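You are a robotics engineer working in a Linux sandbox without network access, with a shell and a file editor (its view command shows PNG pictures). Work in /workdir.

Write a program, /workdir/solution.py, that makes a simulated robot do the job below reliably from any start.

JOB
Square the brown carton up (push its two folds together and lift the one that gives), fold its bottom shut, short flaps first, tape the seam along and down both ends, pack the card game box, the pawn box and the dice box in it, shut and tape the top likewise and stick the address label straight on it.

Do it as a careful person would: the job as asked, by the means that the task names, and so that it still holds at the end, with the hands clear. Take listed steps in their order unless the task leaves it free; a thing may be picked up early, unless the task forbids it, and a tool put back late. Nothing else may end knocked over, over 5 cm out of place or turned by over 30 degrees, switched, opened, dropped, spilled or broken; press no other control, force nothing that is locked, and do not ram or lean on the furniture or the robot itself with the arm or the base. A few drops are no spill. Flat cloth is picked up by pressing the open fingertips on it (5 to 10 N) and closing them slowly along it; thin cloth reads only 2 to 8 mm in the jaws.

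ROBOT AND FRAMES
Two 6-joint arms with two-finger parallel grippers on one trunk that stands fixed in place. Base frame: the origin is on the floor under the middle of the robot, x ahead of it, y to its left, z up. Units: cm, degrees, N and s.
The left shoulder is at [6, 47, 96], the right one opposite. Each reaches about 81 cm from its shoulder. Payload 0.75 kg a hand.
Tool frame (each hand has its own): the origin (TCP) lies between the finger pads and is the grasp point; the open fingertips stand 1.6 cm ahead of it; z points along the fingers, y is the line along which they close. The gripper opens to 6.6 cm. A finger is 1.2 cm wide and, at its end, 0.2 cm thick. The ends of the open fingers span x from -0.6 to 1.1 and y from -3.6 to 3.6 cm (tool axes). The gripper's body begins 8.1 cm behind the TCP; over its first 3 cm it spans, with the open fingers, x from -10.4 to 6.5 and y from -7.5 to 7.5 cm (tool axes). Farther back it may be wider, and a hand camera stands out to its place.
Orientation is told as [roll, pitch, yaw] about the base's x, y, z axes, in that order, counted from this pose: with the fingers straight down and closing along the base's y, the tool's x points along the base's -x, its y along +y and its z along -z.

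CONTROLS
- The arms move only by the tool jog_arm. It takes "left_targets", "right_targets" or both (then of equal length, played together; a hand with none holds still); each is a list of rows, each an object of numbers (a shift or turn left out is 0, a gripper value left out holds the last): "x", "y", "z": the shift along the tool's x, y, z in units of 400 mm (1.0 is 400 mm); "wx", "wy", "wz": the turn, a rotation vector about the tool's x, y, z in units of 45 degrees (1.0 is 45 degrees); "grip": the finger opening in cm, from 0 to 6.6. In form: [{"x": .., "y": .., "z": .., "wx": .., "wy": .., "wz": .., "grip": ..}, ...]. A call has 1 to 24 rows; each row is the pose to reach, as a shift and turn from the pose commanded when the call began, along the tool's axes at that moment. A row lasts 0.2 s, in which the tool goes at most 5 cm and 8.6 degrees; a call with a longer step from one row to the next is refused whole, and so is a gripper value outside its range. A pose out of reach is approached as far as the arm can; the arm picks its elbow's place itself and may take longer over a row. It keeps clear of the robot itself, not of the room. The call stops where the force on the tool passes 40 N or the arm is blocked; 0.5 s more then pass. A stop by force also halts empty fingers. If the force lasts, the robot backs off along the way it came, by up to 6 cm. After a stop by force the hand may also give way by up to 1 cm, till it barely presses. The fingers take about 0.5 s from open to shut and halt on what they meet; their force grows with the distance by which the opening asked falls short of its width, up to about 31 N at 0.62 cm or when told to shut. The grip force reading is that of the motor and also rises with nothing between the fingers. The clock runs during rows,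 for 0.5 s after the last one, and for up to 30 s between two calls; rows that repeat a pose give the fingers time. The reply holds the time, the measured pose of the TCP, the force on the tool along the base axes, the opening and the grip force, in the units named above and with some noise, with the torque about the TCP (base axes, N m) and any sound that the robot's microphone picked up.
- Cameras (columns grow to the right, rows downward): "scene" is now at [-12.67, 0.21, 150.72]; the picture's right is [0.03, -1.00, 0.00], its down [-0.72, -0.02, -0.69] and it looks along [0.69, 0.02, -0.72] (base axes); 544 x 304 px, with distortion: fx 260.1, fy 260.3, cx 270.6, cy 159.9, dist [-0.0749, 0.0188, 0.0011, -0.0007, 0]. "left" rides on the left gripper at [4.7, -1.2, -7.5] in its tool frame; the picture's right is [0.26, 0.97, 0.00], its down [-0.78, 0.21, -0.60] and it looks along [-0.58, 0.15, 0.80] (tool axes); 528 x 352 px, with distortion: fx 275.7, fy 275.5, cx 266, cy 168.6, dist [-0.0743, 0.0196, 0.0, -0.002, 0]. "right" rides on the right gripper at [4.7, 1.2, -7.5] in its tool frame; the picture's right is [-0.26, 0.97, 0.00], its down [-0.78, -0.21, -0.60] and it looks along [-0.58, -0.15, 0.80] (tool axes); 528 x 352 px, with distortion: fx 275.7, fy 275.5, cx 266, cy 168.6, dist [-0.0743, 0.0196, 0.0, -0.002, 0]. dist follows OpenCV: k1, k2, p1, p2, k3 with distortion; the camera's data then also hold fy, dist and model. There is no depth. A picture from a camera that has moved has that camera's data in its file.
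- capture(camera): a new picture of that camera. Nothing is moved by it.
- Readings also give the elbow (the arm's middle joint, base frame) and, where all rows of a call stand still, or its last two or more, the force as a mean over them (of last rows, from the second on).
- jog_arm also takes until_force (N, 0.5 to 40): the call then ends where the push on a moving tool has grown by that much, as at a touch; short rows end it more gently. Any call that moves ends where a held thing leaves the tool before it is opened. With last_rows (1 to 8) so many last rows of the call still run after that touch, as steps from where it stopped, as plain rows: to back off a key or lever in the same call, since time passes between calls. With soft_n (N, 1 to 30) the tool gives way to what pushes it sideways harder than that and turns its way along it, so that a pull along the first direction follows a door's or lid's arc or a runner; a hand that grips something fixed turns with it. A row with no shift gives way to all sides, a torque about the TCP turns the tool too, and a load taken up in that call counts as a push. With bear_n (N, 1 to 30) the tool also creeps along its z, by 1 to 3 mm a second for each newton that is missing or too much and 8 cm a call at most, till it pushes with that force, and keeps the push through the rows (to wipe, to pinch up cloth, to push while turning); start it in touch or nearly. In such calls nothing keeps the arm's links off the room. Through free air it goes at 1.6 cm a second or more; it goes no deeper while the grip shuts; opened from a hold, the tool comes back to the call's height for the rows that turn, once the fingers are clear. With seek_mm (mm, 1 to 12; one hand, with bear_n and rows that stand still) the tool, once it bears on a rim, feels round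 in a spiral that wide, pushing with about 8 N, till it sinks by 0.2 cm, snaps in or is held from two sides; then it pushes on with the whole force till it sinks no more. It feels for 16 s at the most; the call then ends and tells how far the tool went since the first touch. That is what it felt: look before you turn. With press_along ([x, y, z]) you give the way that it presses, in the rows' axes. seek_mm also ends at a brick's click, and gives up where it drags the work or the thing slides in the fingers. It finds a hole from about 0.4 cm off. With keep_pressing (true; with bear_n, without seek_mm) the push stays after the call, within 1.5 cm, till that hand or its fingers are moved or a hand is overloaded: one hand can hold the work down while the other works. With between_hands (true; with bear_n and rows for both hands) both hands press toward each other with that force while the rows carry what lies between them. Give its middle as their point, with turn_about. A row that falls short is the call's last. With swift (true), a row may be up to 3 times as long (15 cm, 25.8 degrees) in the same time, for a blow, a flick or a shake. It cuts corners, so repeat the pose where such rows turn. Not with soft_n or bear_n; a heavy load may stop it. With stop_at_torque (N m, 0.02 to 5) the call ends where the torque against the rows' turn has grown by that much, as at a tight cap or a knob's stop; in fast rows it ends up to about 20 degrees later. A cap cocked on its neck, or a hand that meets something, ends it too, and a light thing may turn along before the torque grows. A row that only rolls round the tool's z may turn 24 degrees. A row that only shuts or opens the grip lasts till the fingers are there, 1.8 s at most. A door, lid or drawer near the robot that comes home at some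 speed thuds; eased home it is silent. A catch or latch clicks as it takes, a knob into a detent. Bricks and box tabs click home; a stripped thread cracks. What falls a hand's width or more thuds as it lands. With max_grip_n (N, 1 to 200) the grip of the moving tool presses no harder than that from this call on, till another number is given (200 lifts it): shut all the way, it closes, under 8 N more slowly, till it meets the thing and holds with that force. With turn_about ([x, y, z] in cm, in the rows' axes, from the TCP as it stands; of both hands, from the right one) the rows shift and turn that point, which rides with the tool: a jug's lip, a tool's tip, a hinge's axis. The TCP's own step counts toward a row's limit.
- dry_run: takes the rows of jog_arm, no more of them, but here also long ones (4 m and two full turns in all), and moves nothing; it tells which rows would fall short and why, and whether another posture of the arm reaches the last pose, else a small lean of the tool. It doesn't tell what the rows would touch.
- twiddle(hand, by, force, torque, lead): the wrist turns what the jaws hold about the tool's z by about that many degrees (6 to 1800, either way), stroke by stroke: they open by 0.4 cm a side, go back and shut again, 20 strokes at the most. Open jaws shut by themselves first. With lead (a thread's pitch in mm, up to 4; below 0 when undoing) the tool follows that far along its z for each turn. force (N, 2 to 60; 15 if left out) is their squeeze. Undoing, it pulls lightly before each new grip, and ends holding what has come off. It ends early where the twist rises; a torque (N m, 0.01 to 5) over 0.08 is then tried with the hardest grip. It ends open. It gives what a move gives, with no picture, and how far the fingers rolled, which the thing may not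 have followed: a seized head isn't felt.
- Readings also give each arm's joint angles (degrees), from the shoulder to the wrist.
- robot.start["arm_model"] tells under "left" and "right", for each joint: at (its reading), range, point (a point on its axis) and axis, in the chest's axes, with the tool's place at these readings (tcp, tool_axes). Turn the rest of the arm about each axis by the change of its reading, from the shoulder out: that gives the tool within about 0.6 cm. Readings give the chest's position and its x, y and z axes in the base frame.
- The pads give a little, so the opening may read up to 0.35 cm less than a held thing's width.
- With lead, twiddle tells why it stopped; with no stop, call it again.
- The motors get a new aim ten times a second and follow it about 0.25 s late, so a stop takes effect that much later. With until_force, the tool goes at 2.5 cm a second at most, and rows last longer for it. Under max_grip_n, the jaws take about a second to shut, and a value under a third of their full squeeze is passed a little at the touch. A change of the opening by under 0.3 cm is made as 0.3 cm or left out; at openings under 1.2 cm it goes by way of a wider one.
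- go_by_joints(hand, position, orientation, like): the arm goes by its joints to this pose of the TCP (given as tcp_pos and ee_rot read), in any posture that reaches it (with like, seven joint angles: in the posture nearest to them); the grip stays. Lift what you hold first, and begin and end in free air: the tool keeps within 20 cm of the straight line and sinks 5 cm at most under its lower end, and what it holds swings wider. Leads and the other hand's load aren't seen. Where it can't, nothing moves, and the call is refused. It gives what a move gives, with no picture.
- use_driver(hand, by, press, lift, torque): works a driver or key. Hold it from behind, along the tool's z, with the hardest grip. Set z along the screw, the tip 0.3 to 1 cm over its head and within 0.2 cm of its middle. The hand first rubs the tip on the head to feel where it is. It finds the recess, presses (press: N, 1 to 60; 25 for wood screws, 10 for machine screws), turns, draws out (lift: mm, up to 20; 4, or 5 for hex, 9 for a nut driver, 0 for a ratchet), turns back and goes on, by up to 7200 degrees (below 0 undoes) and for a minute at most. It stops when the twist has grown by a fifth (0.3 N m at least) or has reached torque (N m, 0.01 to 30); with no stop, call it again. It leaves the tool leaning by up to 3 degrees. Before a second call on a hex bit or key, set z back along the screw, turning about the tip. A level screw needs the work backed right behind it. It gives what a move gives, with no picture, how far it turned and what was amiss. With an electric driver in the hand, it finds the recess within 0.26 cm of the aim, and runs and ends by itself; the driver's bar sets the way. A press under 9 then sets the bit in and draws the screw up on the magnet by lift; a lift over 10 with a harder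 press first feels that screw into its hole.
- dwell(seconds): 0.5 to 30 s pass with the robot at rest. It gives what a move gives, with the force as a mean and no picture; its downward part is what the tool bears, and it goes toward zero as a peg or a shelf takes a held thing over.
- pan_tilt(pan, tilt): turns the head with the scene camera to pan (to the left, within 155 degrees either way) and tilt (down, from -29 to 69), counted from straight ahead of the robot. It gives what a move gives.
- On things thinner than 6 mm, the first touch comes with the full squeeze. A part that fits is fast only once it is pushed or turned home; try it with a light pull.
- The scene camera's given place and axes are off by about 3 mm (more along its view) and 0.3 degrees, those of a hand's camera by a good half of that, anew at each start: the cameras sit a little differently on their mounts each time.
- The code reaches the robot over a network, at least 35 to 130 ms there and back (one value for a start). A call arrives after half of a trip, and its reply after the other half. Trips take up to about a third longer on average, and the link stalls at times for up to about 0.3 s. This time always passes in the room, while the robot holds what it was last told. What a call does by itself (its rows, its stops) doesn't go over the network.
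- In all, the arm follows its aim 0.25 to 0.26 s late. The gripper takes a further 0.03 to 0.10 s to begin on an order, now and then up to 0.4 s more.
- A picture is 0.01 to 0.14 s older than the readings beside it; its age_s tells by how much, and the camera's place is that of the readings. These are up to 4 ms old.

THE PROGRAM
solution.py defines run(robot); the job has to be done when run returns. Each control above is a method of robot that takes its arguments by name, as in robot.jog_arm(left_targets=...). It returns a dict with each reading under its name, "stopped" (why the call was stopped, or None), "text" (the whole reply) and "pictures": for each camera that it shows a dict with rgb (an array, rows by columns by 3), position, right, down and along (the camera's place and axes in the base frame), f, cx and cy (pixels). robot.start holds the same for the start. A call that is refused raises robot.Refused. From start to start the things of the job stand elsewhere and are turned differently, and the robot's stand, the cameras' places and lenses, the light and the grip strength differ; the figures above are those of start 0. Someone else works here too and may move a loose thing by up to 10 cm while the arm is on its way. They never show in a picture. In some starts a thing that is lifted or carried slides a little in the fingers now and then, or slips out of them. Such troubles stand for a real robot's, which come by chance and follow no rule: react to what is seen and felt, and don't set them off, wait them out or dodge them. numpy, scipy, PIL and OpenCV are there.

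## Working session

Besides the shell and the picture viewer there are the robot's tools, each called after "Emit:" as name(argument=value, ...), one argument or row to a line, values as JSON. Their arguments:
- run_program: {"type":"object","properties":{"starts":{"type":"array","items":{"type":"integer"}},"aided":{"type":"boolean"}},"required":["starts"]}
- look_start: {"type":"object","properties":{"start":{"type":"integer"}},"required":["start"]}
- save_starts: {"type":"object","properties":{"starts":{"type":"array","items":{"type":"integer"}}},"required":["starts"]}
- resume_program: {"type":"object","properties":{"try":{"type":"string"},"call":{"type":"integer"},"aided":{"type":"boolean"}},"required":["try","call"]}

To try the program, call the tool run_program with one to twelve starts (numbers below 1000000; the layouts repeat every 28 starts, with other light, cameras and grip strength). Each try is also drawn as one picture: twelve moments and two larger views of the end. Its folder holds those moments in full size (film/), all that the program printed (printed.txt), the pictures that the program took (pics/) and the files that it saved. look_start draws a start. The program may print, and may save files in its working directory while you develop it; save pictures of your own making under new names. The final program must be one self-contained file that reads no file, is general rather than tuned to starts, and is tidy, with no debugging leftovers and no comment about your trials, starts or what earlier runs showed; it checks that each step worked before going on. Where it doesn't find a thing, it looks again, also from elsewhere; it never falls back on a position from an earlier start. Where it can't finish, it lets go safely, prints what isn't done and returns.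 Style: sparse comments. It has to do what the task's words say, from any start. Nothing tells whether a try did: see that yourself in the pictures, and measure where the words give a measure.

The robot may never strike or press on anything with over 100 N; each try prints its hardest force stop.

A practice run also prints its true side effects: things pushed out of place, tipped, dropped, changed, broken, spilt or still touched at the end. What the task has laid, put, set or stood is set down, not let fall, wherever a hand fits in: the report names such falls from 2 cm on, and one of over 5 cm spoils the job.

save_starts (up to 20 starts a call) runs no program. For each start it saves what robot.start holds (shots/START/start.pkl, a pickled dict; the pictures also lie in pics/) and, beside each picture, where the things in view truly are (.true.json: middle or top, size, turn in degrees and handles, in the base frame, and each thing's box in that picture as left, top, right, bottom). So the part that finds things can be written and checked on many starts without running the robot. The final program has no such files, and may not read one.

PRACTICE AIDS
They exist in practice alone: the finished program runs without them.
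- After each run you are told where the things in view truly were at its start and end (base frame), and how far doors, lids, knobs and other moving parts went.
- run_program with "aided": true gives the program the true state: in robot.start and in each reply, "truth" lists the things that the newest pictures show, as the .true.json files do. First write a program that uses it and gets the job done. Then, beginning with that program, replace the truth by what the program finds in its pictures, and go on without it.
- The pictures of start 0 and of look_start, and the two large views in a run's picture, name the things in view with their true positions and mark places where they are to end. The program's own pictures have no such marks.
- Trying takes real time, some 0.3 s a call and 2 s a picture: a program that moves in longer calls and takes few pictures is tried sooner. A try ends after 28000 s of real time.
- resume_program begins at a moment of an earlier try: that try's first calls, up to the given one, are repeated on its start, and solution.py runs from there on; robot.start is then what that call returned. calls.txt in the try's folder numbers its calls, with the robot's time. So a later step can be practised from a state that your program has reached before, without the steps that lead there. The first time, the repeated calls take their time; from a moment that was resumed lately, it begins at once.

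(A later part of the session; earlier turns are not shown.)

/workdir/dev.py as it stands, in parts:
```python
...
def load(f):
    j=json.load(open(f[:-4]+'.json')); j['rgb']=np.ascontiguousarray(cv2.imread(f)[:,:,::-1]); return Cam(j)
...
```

View /workdir/tmp/m.png

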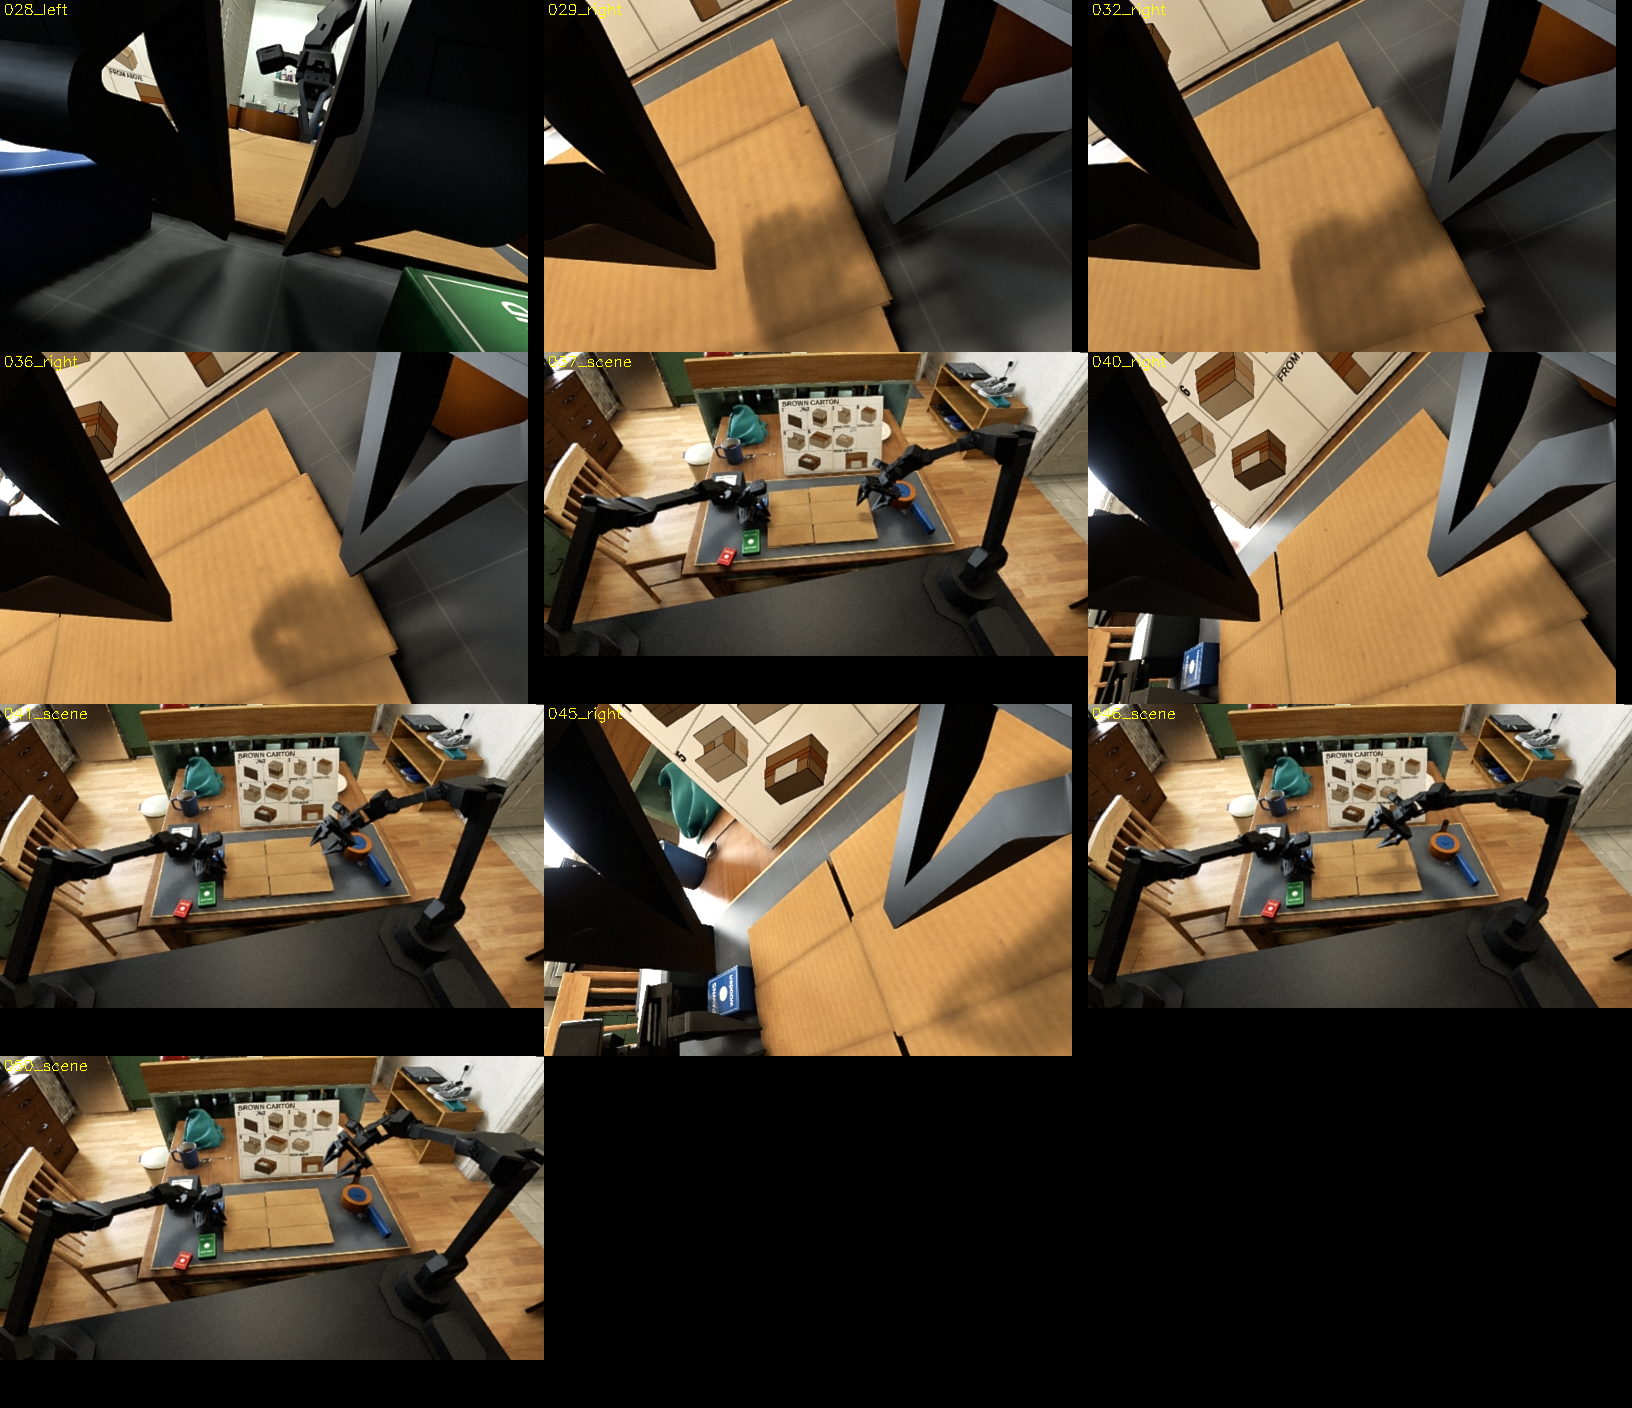

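```bash
cd /workdir && ls -R src exp && cat src/10_geom.py
```

```text
exp:
a.py
id.py

src:
10_geom.py
20_arm.py
30_board.py
50_job.py
90_dev.py
"""Squares a carton, tapes its bottom, packs it, tapes its top and labels it. Units: cm, degrees."""
import copy

import cv2
import numpy as np
from scipy.optimize import least_squares
from scipy.spatial.transform import Rotation

X, Y, Z = np.eye(3)
DOWN = np.diag([-1.0, 1.0, -1.0])
TABLE = 75.9


class Failed(Exception):
    pass


def vec(*a):
    return np.array(a, float)


def unit(v):
    return np.asarray(v, float) / np.linalg.norm(v)


def turn(w):
    return cv2.Rodrigues(np.radians(np.asarray(w, float)))[0]


def turn_of(R):
    return Rotation.from_matrix(R).as_rotvec(degrees=True)


def from_rpy(angles):
    return Rotation.from_euler('xyz', angles, degrees=True).as_matrix() @ DOWN


def to_rpy(R):
    return Rotation.from_matrix(R @ DOWN).as_euler('xyz', degrees=True)


def aim(z, y):
    """Axes with this z and a y as near to the given one as can be."""
    z = unit(z)
    y = unit(y - z * (z @ y))
    return np.column_stack([np.cross(y, z), y, z])


def sind(a):
    return np.sin(np.radians(a))


def cosd(a):
    return np.cos(np.radians(a))


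def wrap(a, period=360):
    return (a + period / 2) % period - period / 2


class Pose:
    def __init__(self, p=(0, 0, 0), R=np.eye(3)):
        self.p, self.R = np.array(p, float), np.array(R, float)

    def __matmul__(self, other):
        if isinstance(other, Pose):
            return Pose(self.p + self.R @ other.p, self.R @ other.R)
        return self.p + np.asarray(other, float) @ self.R.T

    def inv(self):
        return Pose(-self.R.T @ self.p, self.R.T)

    def shifted(self, d):
        return Pose(self.p + d, self.R)

    def turned(self, w, about=None):
        about = self.p if about is None else about
        return Pose(about + turn(w) @ (self.p - about), turn(w) @ self.R)

    def nudged(self, x):
        return Pose(self.p + x[3:6], turn(x[:3]) @ self.R)

    def minus(self, other):
        return np.r_[turn_of(self.R @ other.R.T), self.p - other.p]

    def toward(self, other, part):
        return self.nudged(other.minus(self) * part)

    @property
    def yaw(self):
        return np.degrees(np.arctan2(self.R[1, 0], self.R[0, 0]))


def flat_pose(x, y, yaw, z=TABLE):
    return Pose((x, y, z), turn(Z * yaw))


class Camera:
    def __init__(self, picture):
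        self.rgb = np.asarray(picture['rgb'])
        self.image = self.rgb.astype(np.float32)
        axes = np.column_stack([picture[k] for k in ('right', 'down', 'along')])
        self.pose = Pose(picture['position'], Rotation.from_matrix(axes).as_matrix())
        self.f = vec(picture['f'], picture.get('fy', picture['f']))
        self.centre = vec(picture['cx'], picture['cy'])
        self.dist = np.array(picture.get('dist', np.zeros(5)), float)

    def at(self, pose):
        other = copy.copy(self)
        other.pose = pose
        return other

    def project(self, points):
        c = (points - self.pose.p) @ self.pose.R
        depth = np.maximum(c[..., 2], 1e-3)
        x, y = c[..., 0] / depth, c[..., 1] / depth
        k1, k2, p1, p2, k3 = self.dist
        r2 = np.minimum(x * x + y * y, 2.5)
        gain = 1 + r2 * (k1 + r2 * (k2 + r2 * k3))
        u = x * gain + 2 * p1 * x * y + p2 * (r2 + 2 * x * x)
        v = y * gain + 2 * p2 * x * y + p1 * (r2 + 2 * y * y)
        return np.clip(np.stack([u, v], -1) * self.f + self.centre, -3000, 3000)

    def rays(self, pixels):
        K = np.array([[self.f[0], 0, self.centre[0]], [0, self.f[1], self.centre[1]], [0, 0, 1]])
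        flat = cv2.undistortPoints(np.asarray(pixels, float).reshape(-1, 1, 2), K, self.dist).reshape(-1, 2)
        return np.c_[flat, np.ones(len(flat))] @ self.pose.R.T

    def on_level(self, pixels, z):
        rays = self.rays(pixels)
        return self.pose.p + rays * (z - self.pose.p[2]) / rays[:, 2:]

    def pixels(self, uv, image=None):
        """Values at these pixels; not a number outside the picture."""
        image = self.image if image is None else image
        uv = np.asarray(uv, np.float32)
        flat = uv.reshape(-1, 2)
        padded = np.resize(flat, (len(flat) // 1024 + 1, 1024, 2))
        out = cv2.remap(image, padded, None, cv2.INTER_LINEAR, borderMode=cv2.BORDER_CONSTANT,
                        borderValue=(np.nan,) * 4)
        return out.reshape(-1, *image.shape[2:])[:len(flat)].reshape(*uv.shape[:-1], *image.shape[2:])

    def sample(self, points, image=None):
        return self.pixels(self.project(points), image)

    def across(self, points, tangents, reach, half=0.4):
        """Colour profiles across lines, in half pixels from their left to their right as seen."""
        uv = self.project(points)
        along = self.project(points + tangents * half) - uv
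        normal = np.c_[-along[:, 1], along[:, 0]] / (np.linalg.norm(along, axis=1, keepdims=True) + 1e-9)
        steps = np.arange(-reach, reach + 0.01, 0.5)[None, :, None] * normal[:, None]
        profiles = sum(self.pixels((uv + k * along)[:, None] + steps) for k in (-1, -0.5, 0, 0.5, 1)) / 5
        return uv, normal, profiles


def peaks(response):
    """Offset (pixels from the middle) and height of each profile's best inner peak."""
    response = np.nan_to_num(response)
    rows, best = np.arange(len(response)), response.argmax(1)
    inner = np.clip(best, 1, response.shape[1] - 2)
    a, b, c = (response[rows, inner + k] for k in (-1, 0, 1))
    fine = np.clip(0.5 * (a - c) / (a - 2 * b + c - 1e-9), -0.5, 0.5)
    return (inner + fine - (response.shape[1] - 1) / 2) / 2, np.where(best == inner, b, 0)


def saturation(rgb):
    return (rgb.max(-1) - rgb.min(-1)) / (rgb.max(-1) + 5)
```

```bash
cd /workdir && cat src/20_arm.py src/50_job.py src/90_dev.py mk lg see
```

```text
JOINTS = [0, 1, 3, 4, 5, 6]
FRICTION_LAG = vec(0.25, 0.65, 0.55, 0.35, 0.4, 0.45)
# Joint offsets, then the camera's turn and shift on its mount, then the shift of the arm's foot.
CALIBRATION_SPREAD = np.r_[[2.5] * 6, [0.2] * 3, [0.2] * 3, 0.7, 0.7, 0.15]


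class Arm:
    """Kinematics of one arm, with what pictures of the board have told about its errors."""

    def __init__(self, name, start):
        model, chest = start['arm_model'][name], np.array(start['chest position'], float)
        self.name, self.side = name, 1 if name == 'left' else -1
        self.home = np.array(model['at'])[JOINTS]
        self.limits = np.array(model['range'])[JOINTS]
        self.points = np.array(model['point'])[JOINTS] + chest
        self.axes = np.array([unit(model['axis'][j]) for j in JOINTS])
        self.tool = Pose(model['tcp'] + chest, Rotation.from_matrix(np.array(model['tool_axes']).T).as_matrix())
        self.errors = np.zeros(len(CALIBRATION_SPREAD))
        self.doubt = np.diag(CALIBRATION_SPREAD ** 2)
        self.read(start)
        self.mount = self.reading.inv() @ Camera(start['pictures'][name]).pose
        self.restart()

    def read(self, reply):
        self.reading = Pose(reply[self.name + '_tcp_pos'], from_rpy(reply[self.name + '_ee_rot']))
        self.joints = np.array(reply[self.name + '_joint angles'])[JOINTS]
        self.force = np.array(reply[self.name + '_ft_force'])
        self.opening = reply[self.name + '_gripper_width']

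    def restart(self, command=None):
        self.command = self.reading if command is None else command
        self.goal, self.goal_joints = self.pose, self.joints + self.errors[:6]
        self.lead, self.trim = np.zeros(6), np.zeros(6)

    def chain(self, q):
        R, t, points, axes = np.eye(3), np.zeros(3), [], []
        for point, axis, angle in zip(self.points, self.axes, q - self.home):
            points.append(R @ point + t)
            axes.append(R @ axis)
            step = turn(axis * angle)
            t, R = t + R @ (point - step @ point), R @ step
        return Pose(t, R) @ self.tool, np.array(points), np.array(axes)

    def solve(self, pose, q, rounds=30):
        """True joint angles near q for this pose, and how far they miss it."""
        pose = pose.shifted(-self.errors[12:])
        for _ in range(rounds):
            now, points, axes = self.chain(q)
            miss = np.r_[pose.p - now.p, 20 * cv2.Rodrigues(pose.R @ now.R.T)[0].ravel()]
            if np.linalg.norm(miss) < 0.01:
                break
            J = np.vstack([np.cross(axes, now.p - points).T, 20 * axes.T])
            step = np.degrees(J.T @ np.linalg.solve(J @ J.T + 0.3 * np.eye(6), miss))
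            q = np.clip(q + step / max(1, np.abs(step).max() / 20), self.limits[:, 0] + 5, self.limits[:, 1] - 5)
        return q, np.linalg.norm(miss)

    def true_pose(self, errors):
        change = self.chain(self.joints + errors[:6])[0].minus(self.chain(self.joints)[0])
        return self.reading.nudged(change).shifted(errors[12:])

    @property
    def pose(self):
        return self.true_pose(self.errors)

    @property
    def eye(self):
        return self.mount.nudged(self.errors[6:12])

    def camera_pose(self, errors=None):
        errors = self.errors if errors is None else errors
        return self.true_pose(errors) @ self.mount.nudged(errors[6:12])

    def learn(self, seen, spread):
        """Kalman update with a camera pose measured on the board."""
        noise = spread + np.diag(np.repeat([0.15, 0.08], 3) ** 2)
        errors = self.errors.copy()
        for _ in range(2):
            guess = self.camera_pose(errors)
            H = np.array([self.camera_pose(errors + 0.1 * e).minus(guess) * 10 for e in np.eye(len(errors))]).T
            gain = self.doubt @ H.T @ np.linalg.inv(H @ self.doubt @ H.T + noise)
            errors = self.errors + gain @ (seen.minus(guess) + H @ (errors - self.errors))
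        change = errors - self.errors
        self.errors, self.doubt = errors, self.doubt - gain @ H @ self.doubt
        self.goal_joints = self.goal_joints + change[:6]
        self.goal = self.chain(self.goal_joints)[0].shifted(errors[12:])

    def plan(self, poses):
        """For each pose the joint angles, the lead against friction, and the pose to command."""
        q, lead, steps = self.goal_joints, self.lead, []
        for pose in poses:
            after, miss = self.solve(pose, q)
            if miss > 1.5:
                raise Failed(f'the {self.name} hand cannot reach {np.round(pose.p)}')
            q, lead = after, np.clip(lead + 1.5 * (after - q), -FRICTION_LAG, FRICTION_LAG)
            steps.append((pose, q, lead, self.chain(q - self.errors[:6] + lead + self.trim)[0]))
        return steps

    def row(self, command, grip):
        local = self.command.inv() @ command
        values = np.r_[local.p / 40, turn_of(local.R) / 45]
        row = dict(zip(('x', 'y', 'z', 'wx', 'wy', 'wz'), map(float, values)))
        return row if grip is None else dict(row, grip=float(grip))


class Body:
    """Both arms and the cameras, moved along paths of true poses."""

    def __init__(self, robot):
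        self.robot = robot
        self.left, self.right = Arm('left', robot.start), Arm('right', robot.start)

    def take(self, reply):
        self.left.read(reply)
        self.right.read(reply)
        return reply

    def drive(self, paths, speed=15.0, grip=None, spin=32.0, **options):
        """Plays {arm: poses} together at this speed (cm/s); tells why it stopped, if it did."""
        fine = {arm: [arm.goal] for arm in paths}
        for k in range(max(map(len, paths.values()))):
            legs = {arm: (fine[arm][-1], poses[min(k, len(poses) - 1)]) for arm, poses in paths.items()}
            gaps = [b.minus(a) for a, b in legs.values()]
            count = max(max(np.linalg.norm(g[3:]) / speed, np.linalg.norm(g[:3]) / spin) for g in gaps)
            count = max(1, int(np.ceil(count / 0.2 - 1e-6)))
            for arm, (a, b) in legs.items():
                fine[arm] += [a.toward(b, (i + 1) / count) for i in range(count)]
        plans = {arm: arm.plan(poses[1:]) for arm, poses in fine.items()}
        grips = grip if isinstance(grip, dict) else dict.fromkeys(paths, grip)
        for first in range(0, len(next(iter(plans.values()))), 24):
            parts = {arm: steps[first:first + 24] for arm, steps in plans.items()}
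            rows = {arm.name + '_targets': [arm.row(step[3], grips.get(arm)) for step in part]
                    for arm, part in parts.items()}
            reply = self.take(self.robot.jog_arm(**rows, **options))
            for arm, part in parts.items():
                arm.goal, arm.goal_joints, arm.lead, arm.command = part[-1]
                if reply['stopped']:
                    arm.restart()
            if reply['stopped']:
                return reply['stopped']
        return None

    def move(self, arm, *poses, **options):
        return self.drive({arm: poses}, **options)

    def settle(self, *arms, within=0.12, tries=3):
        """Trims the command until the readings are at the goal; for free air only."""
        for _ in range(tries):
            misses = {arm: arm.goal.minus(arm.pose) for arm in arms}
            off = [arm for arm, m in misses.items() if np.linalg.norm(m * np.repeat([0.2, 1], 3)) > within]
            if not off:
                return
            for arm in off:
                arm.trim = np.clip(arm.trim + 0.9 * (arm.goal_joints - arm.joints - arm.errors[:6]), -4, 4)
            self.drive({arm: [arm.goal] for arm in off})

    def grip(self, arm, opening, **options):
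        row = arm.row(arm.command, opening)
        return self.take(self.robot.jog_arm(**{arm.name + '_targets': [row] * 3}, **options))['stopped']

    def jump(self, arm, pose, like=None):
        """Goes by the joints, which also makes the commanded pose known."""
        q, _ = arm.solve(pose, arm.goal_joints if like is None else like, rounds=100)
        q = q - arm.errors[:6]
        command = arm.chain(q)[0]
        reply = self.take(self.robot.go_by_joints(hand=arm.name, position=command.p.tolist(),
                                                  orientation=to_rpy(command.R).tolist(),
                                                  like=np.insert(q, 2, 0).tolist()))
        arm.restart(None if reply['stopped'] else command)
        if reply['stopped']:
            raise Failed(f'the {arm.name} arm was stopped: {reply["stopped"]}')
        arm.goal, arm.goal_joints = pose, q + arm.errors[:6]

    def picture(self, name):
        return Camera(self.robot.capture(camera=name)['pictures'][name])


class Job(Body):
    def look(self, arm, slack=0.7, learn=True):
        """A picture of this hand's camera, placed by the board's lines where they show."""
        camera = self.picture(arm.name).at(arm.camera_pose())
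        found = locate_camera(camera, self.board, slack)
        if found is None:
            return camera
        if learn:
            arm.learn(*found)
        expected = np.diag(np.repeat([0.6 * slack, 0.3 * slack], 3) ** 2)
        change = expected @ np.linalg.solve(expected + found[1], found[0].minus(arm.camera_pose()))
        return camera.at(arm.camera_pose().nudged(change))

    def overview(self):
        camera = self.picture('scene')
        return camera.at(camera.pose.nudged(self.head_error))

    def park_pose(self, arm):
        return Pose((22, 52 * arm.side, 108), DOWN)

    def get_bearings(self):
        for arm in (self.left, self.right):
            self.jump(arm, Pose((30, 38 * arm.side, 108), DOWN))
        self.drive({arm: [self.park_pose(arm)] for arm in (self.left, self.right)})
        for pan, tilt in ((-12, 50), (0, 45), (-25, 55)):
            self.take(self.robot.pan_tilt(pan=pan, tilt=tilt))
            camera = self.picture('scene')
            self.board = find_board(camera)
            found = self.board and locate_camera(camera, self.board, 0.3)
            if found:
                break
        else:
            raise Failed('the packing board was not found')
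        self.head_error = found[0].minus(camera.pose)
        self.first_view = camera.at(found[0])
        views = {self.right: [((40, -42, 100), (0, 20, 0)), ((45, -30, 97), (20, 0, 90)), ((40, -18, 99), (10, -5, -50))],
                 self.left: [((36, 22, 100), (-10, 20, 0)), ((45, 22, 99), (-5, 0, -90)), ((40, 16, 99), (-25, 0, 40))]}
        for k in range(3):
            self.drive({arm: [Pose(poses[k][0], from_rpy(poses[k][1]))] for arm, poses in views.items()})
            for arm in views:
                self.look(arm, slack=(3, 1.5, 1.5)[k])
        for arm in views:
            if np.sqrt(np.diag(arm.doubt)[:6]).max() > 1.5:
                raise Failed(f'the {arm.name} camera could not be placed on the board')


import pickle, os, sys, time
np.set_printoptions(linewidth=200, suppress=True, precision=2)


class Spy:
    """Dev only: counts calls, logs replies and snapshots the job before each call."""
    def __init__(s, robot, n=0):
        s.r, s.n, s.job, s.snaps, s.log, s.start, s.Refused, s.truth, s.pics = robot, n, None, {}, [], robot.start, robot.Refused, {}, {}
        s.note(robot.start)
    def note(s, r):
        s.fresh = {t['name']: t for t in r.get('truth', [])}; s.truth.update(s.fresh)
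    def snap(s):
        if s.job is not None:
            d = {k: v for k, v in s.job.__dict__.items() if k != 'robot' and not isinstance(v, Camera)}
            s.snaps[s.n] = pickle.dumps(pack(d))
    def __getattr__(s, name):
        def call(**kw):
            s.snap(); r = getattr(s.r, name)(**kw); s.n += 1; s.note(r)
            e = {k: v for k, v in r.items() if k not in ('pictures', 'text', 'truth')}
            e.update(n=s.n, call=name, kw={k: v for k, v in kw.items() if 'targets' not in k}, truth=dict(s.fresh), fn=[f.name for f in __import__('traceback').extract_stack()[-6:-1]])
            if r.get('stopped'): P('STOPPED', name, r['stopped'])
            for line in r.get('text', '').split('\n'):
                if 'sound' in line or 'heard' in line: P('SOUND', line)
            for c, p in r.get('pictures', {}).items(): s.pics[s.n] = (c, p)
            s.log.append(e); s.last = r
            return r
        return call


def pack(o):
    if isinstance(o, dict): return {k: pack(v) for k, v in o.items()}
    if type(o) in (list, tuple): return type(o)(pack(v) for v in o)
    if type(o).__name__ in CLASSES: return {'__class__': type(o).__name__, **pack(o.__dict__)}
    return o
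def unpack(o):
    if isinstance(o, dict) and '__class__' in o:
        c = globals()[o['__class__']]; x = c.__new__(c); x.__dict__.update({k: unpack(v) for k, v in o.items() if k != '__class__'}); return x
    if isinstance(o, dict): return {k: unpack(v) for k, v in o.items()}
    if type(o) in (list, tuple): return type(o)(unpack(v) for v in o)
    return o
CLASSES = [k for k, v in list(globals().items()) if isinstance(v, type) and v.__module__ == __name__]
LINES = []
def P(*a):
    LINES.append(f'[{SPY.n}] ' + ' '.join(str(np.round(x, 2)) if isinstance(x, (np.ndarray, float)) else str(x) for x in a))
def T(*names):
    for k, t in SPY.truth.items():
        if any(n in k for n in names): P('  T' if k in SPY.fresh else '  t(old)', k.replace('brown carton', 'bc'), *[f'{a}={t[a]}' for a in ('centre', 'yaw', 'tilt', 'now', 'axis') if a in t])
def ANG():
    P('  ang', ' '.join(f"{''.join(w[:2] if w in ('back','bottom') else w[0] for w in k.split()[2:]).replace('f','F',0)}={t['now']:.0f}" for k, t in sorted(SPY.fresh.items()) if 'now' in t))
def S(*arms):
    for a in arms: P(a.name, a.pose.p, 'miss', a.pose.minus(a.goal), 'F', a.force, 'w', a.opening, 'q', a.joints)


def run(robot):
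    global SPY
    t0 = time.time()
    SPY = Spy(robot, RESUME[1] if RESUME else 0)
    if RESUME:
        old = pickle.load(open(f'/workdir/runs/{RESUME[0]}/dev.pkl', 'rb'))
        job = Job.__new__(Job); job.__dict__.update(unpack(pickle.loads(old['snaps'][RESUME[1]]))); job.robot = SPY
        SPY.snaps = {k: v for k, v in old['snaps'].items() if k <= RESUME[1]}
        for e in old['log']:
            if e['n'] <= RESUME[1]: SPY.truth.update(e['truth']); SPY.log.append(e)
    else:
        job = Job(SPY)
    SPY.job = job
    try:
        experiment(job)
    except Exception:
        import traceback; P(traceback.format_exc()[-1200:])
    SPY.snap()
    pickle.dump(dict(snaps=SPY.snaps, log=SPY.log, pics=SPY.pics), open('dev.pkl', 'wb'))
    P('real time', time.time() - t0)
    open('log.txt', 'w').write('\n'.join(LINES) + '\n')
#!/bin/bash
# mk exp.py [run call]
cd /workdir; { cat src/[1-9]*.py; if [ -n "$2" ]; then echo "RESUME = ('$2', $3)"; else echo "RESUME = None"; fi; cat $1; } > solution.py; python3 -m py_compile solution.py
#!/bin/bash
cd /workdir; D=$(ls -d runs/* | tail -1); echo $D; cat $D/log.txt
#!/bin/bash
# see [cols scale]: montage of the last run's pictures
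cd /workdir; D=$(ls -d runs/* | tail -1); python3 mont.py tmp/m.png ${1:-3} ${2:-1} $(ls $D/pics/*.png | grep -v '/000_' | tail -${3:-12})
```

```bash
cd /workdir && cat exp/a.py exp/id.py && cat dev.py && ls runs runs/010_start0 && cat runs/010_start0/log.txt && python3 -c "
import json;d=json.load(open('shots/0/pics/000_scene.true.json'))
for t in (d if isinstance(d,list) else d.get('things',d)): print(t)"
```

```text
def tip(p, R, at=(0, 0, 1.6)):
    return Pose(np.array(p) - R @ np.array(at, float), R)
def experiment(j):
    L, R = j.left, j.right
    j.drive({L: [j.park_pose(L).shifted(vec(10, -15, 0))], R: [j.park_pose(R).shifted(vec(10, 10, 0))]})
    j.picture('scene')
    C = flat_pose(46.4 + .39, -9.3 + .15, j.board.yaw)
    RL = aim(vec(0, -sind(40), -cosd(40)), X)
    low = (0, -3.3, 1.6)
    def fork(th, tilt, deep, dz=0):
        return C @ tip((-1.5, -11 - 16 * cosd(th) + deep, 0.15 + 16 * (sind(th) - sind(2)) + dz), from_rpy((tilt, 0, 0)), low)
    stop = C @ tip((-1.5, 11.3, 0.6), RL)
    j.drive({L: [stop.shifted(vec(0, 1, 8))], R: [fork(2, 20, -1.2, 8)]}, grip={L: 2.0, R: 6.6})
    j.drive({L: [stop.shifted(vec(0, 1, 1))], R: [fork(2, 20, -1.2, 1)]}, speed=8); j.settle(L, R); S(L, R)
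    j.picture('left'); j.picture('right')
    j.drive({L: [stop.shifted(vec(0, 1, 0)), stop], R: [fork(2, 20, -1.2), fork(2, 20, 0)]}, speed=3); S(L, R); ANG()
    j.move(R, fork(2, 20, 0.8), speed=3); S(L, R); ANG(); j.picture('right')
    for th, tilt, deep in ((6, 23, 0.9), (12, 28, 1.0), (20, 35, 1.2), (35, 45, 1.5), (50, 45, 2), (70, 45, 2), (88, 45, 0.5)):
        j.move(R, fork(th, tilt, deep, -th / 20), speed=5); S(L, R); ANG(); T('wall')
        if th in (12, 35, 88): j.picture('right'); j.picture('scene')
    j.move(R, R.goal.shifted(vec(0, -4, 6)), R.goal.shifted(vec(0, -14, 8)), speed=5); ANG()
    j.robot.dwell(seconds=2); ANG(); j.picture('scene')
def experiment(j):
    L, R = j.left, j.right; rng = np.random.default_rng(1); out = []
    sets = [((30, 40, 105), (0, 0, 0), (28, -45, 100), (0, 0, 0)), ((45, 5, 92), (-40, 0, 0), (48, -28, 90), (10, 0, 0)), ((42, 0, 105), (-70, 0, 0), (35, -25, 100), (80, -20, 0))]
    for pl, rl, pr, rr in sets:
        j.drive({L: [Pose(pl, from_rpy(rl))], R: [Pose(pr, from_rpy(rr))]})
        base = {a: a.goal_joints - a.errors[:6] for a in (L, R)}
        seq = [0, .3, .6, .9, 1.2, 1.5, 2, 1.7, 1.4, 1.1, .8, .5, 0, -.5, -1.5, 1.5, 0, -1.5, -1, -.5, 0, 0, 0]
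        for k, d in enumerate(seq):
            rows = {}; cm = {}
            for a in (L, R):
                q = base[a] + d * vec(1, -1, -1, 1, 1, 1); cm[a] = (a.chain(q)[0], q)
                rows[a.name + '_targets'] = [a.row(cm[a][0], None)] * (8 if k == len(seq) - 1 else 1)
            j.take(j.robot.jog_arm(**rows))
            for a in (L, R):
                a.command = cm[a][0]; out.append((a.name, cm[a][1], a.joints, a.force))
    pickle.dump(out, open('id.pkl', 'wb'))
import pickle
import json,glob,os,sys
for f in sorted(glob.glob('/workdir/src/[1-8]*.py')): exec(compile(open(f).read(),f,'exec'))
def load(f):
    j=json.load(open(f[:-4]+'.json')); j['rgb']=np.ascontiguousarray(cv2.imread(f)[:,:,::-1]); return Cam(j)
def save(f,im): cv2.imwrite(f,np.ascontiguousarray(im[:,:,::-1]) if im.ndim==3 else im)
def truth(s):
    t={}
    for c in ['scene','left','right']:
        for x in json.load(open(f'/workdir/shots/{s}/pics/000_{c}.true.json'))['things']: t[x['name']]=x
    return t
exec(open('/workdir/src/90_dev.py').read().split('def run(robot)')[0])
def last(): return sorted(glob.glob('/workdir/runs/*'))[-1]
runs:
002_start1
003_start0
004_start0
005_start0
005_start4
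006_start0
007_start0
008_start0
009_start0
010_start0

runs/010_start0:
calls.txt
dev.pkl
film
film.png
log.txt
pics
printed.txt
solution.py
[54] Traceback (most recent call last):
  File "solution.py", line 554, in run
    experiment(job)
    ~~~~~~~~~~^^^^^
  File "solution.py", line 574, in experiment
    j.take(j.robot.jog_arm(**rows))
           ~~~~~~~~~~~~~~~^^^^^^^^
  File "solution.py", line 504, in call
    s.snap(); r = getattr(s.r, name)(**kw); s.n += 1; s.note(r)
                  ~~~~~~~~~~~~~~~~~~^^^^^^
           ~~~~~~~~~~~~^^
Refused: row 1 steps farther than a row can; nothing moved

[54] real time 38.95
{'name': 'card game box', 'centre': [38.0, 9.3, 77.0], 'size': [5.6, 9.0, 2.2], 'yaw': -94.0, 'tilt': 0, 'foot_top_z': [75.9, 78.1], 'box': [237, 189, 258, 215]}
{'name': 'brown carton inside', 'top': [42.0, -8.8, 84.2], 'size': [20.8, 14.8], 'yaw': -97.0}
{'name': 'pawn box', 'centre': [53.7, 5.5, 77.4], 'size': [5.2, 7.0, 3.0], 'yaw': -16.0, 'tilt': 0, 'foot_top_z': [75.9, 78.9], 'box': [250, 158, 272, 176]}
{'name': 'dice box', 'centre': [33.9, 17.3, 76.9], 'size': [4.0, 5.8, 2.0], 'yaw': -115.0, 'tilt': 0, 'foot_top_z': [75.9, 77.9], 'box': [212, 201, 233, 222]}
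{'name': 'address label', 'centre': [60.5, 16.8, 83.4], 'size': [7.6, 11.4, 0.0], 'yaw': -97.0, 'tilt': 0, 'foot_top_z': [83.3, 83.5], 'box': [219, 132, 245, 154]}
{'name': 'brown carton front bottom flap', 'centre': [37.4, -8.3, 76.1], 'handles': [[34.6, -4.4, 76.1]], 'moves': 'turns', 'axis': [0.11, 0.99, 0.0], 'pivot': [41.4, -8.7, 76.1], 'now': 0.0, 'shut_open': [90.0, 0.0], 'box': [267, 197, 332, 220]}
{'name': 'brown carton left bottom flap', 'centre': [38.1, -5.3, 76.7], 'handles': [[34.6, -7.5, 76.8]], 'moves': 'turns', 'axis': [-0.11, -0.99, 0.03], 'pivot': [42.1, -5.8, 76.7], 'now': 0.0, 'shut_open': [90.0, 0.0], 'box': [267, 191, 314, 215]}
{'name': 'brown carton back bottom flap', 'centre': [35.6, -24.2, 77.0], 'handles': [[31.9, -27.3, 77.0]], 'moves': 'turns', 'axis': [-0.11, -0.99, 0.0], 'pivot': [39.6, -24.6, 77.0], 'now': 0.0, 'shut_open': [90.0, 0.0], 'box': [315, 196, 382, 225]}
{'name': 'brown carton left wall', 'centre': [46.8, -6.3, 76.7], 'moves': 'turns', 'axis': [-0.99, 0.11, 0.0], 'pivot': [45.9, -14.3, 76.8], 'now': 2.0, 'shut_open': [90.0, 0.0], 'box': [269, 171, 316, 195]}
{'name': 'brown carton back wall', 'centre': [44.6, -25.2, 77.0], 'moves': 'turns', 'axis': [-0.99, 0.11, 0.0], 'pivot': [43.4, -36.1, 76.8], 'now': 178.0, 'shut_open': [90.0, 0.0], 'box': [315, 173, 379, 204]}
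{'name': 'packing board', 'centre': [47.5, -17.5, 75.4], 'size': [88.0, 38.0, 0.9], 'yaw': -97.0, 'tilt': 0, 'foot_top_z': [75.0, 75.9], 'box': [191, 141, 462, 248]}
{'name': 'label feeder', 'centre': [63.1, 16.5, 79.6], 'size': [12.0, 11.8, 7.5], 'yaw': -97.0, 'tilt': 0, 'foot_top_z': [75.9, 83.4], 'box': [216, 130, 253, 162]}
{'name': 'brown carton left top flap', 'centre': [55.5, -7.3, 76.7], 'handles': [[58.7, -7.7, 76.7]], 'moves': 'turns', 'axis': [0.11, 0.99, -0.03], 'pivot': [51.4, -6.9, 76.7], 'now': 0.0, 'shut_open': [90.0, 0.0], 'box': [273, 156, 315, 174]}
{'name': 'brown carton front top flap', 'centre': [55.5, -10.4, 76.1], 'handles': [[58.7, -10.7, 76.1]], 'moves': 'turns', 'axis': [-0.11, -0.99, 0.0], 'pivot': [51.5, -9.9, 76.1], 'now': 0.0, 'shut_open': [90.0, 0.0], 'box': [315, 160, 317, 173]}
{'name': 'brown carton back top flap', 'centre': [53.7, -26.2, 77.0], 'handles': [[56.9, -26.6, 77.0]], 'moves': 'turns', 'axis': [0.11, 0.99, 0.0], 'pivot': [49.7, -25.8, 77.0], 'now': 0.0, 'shut_open': [90.0, 0.0], 'box': [317, 158, 374, 180]}
```

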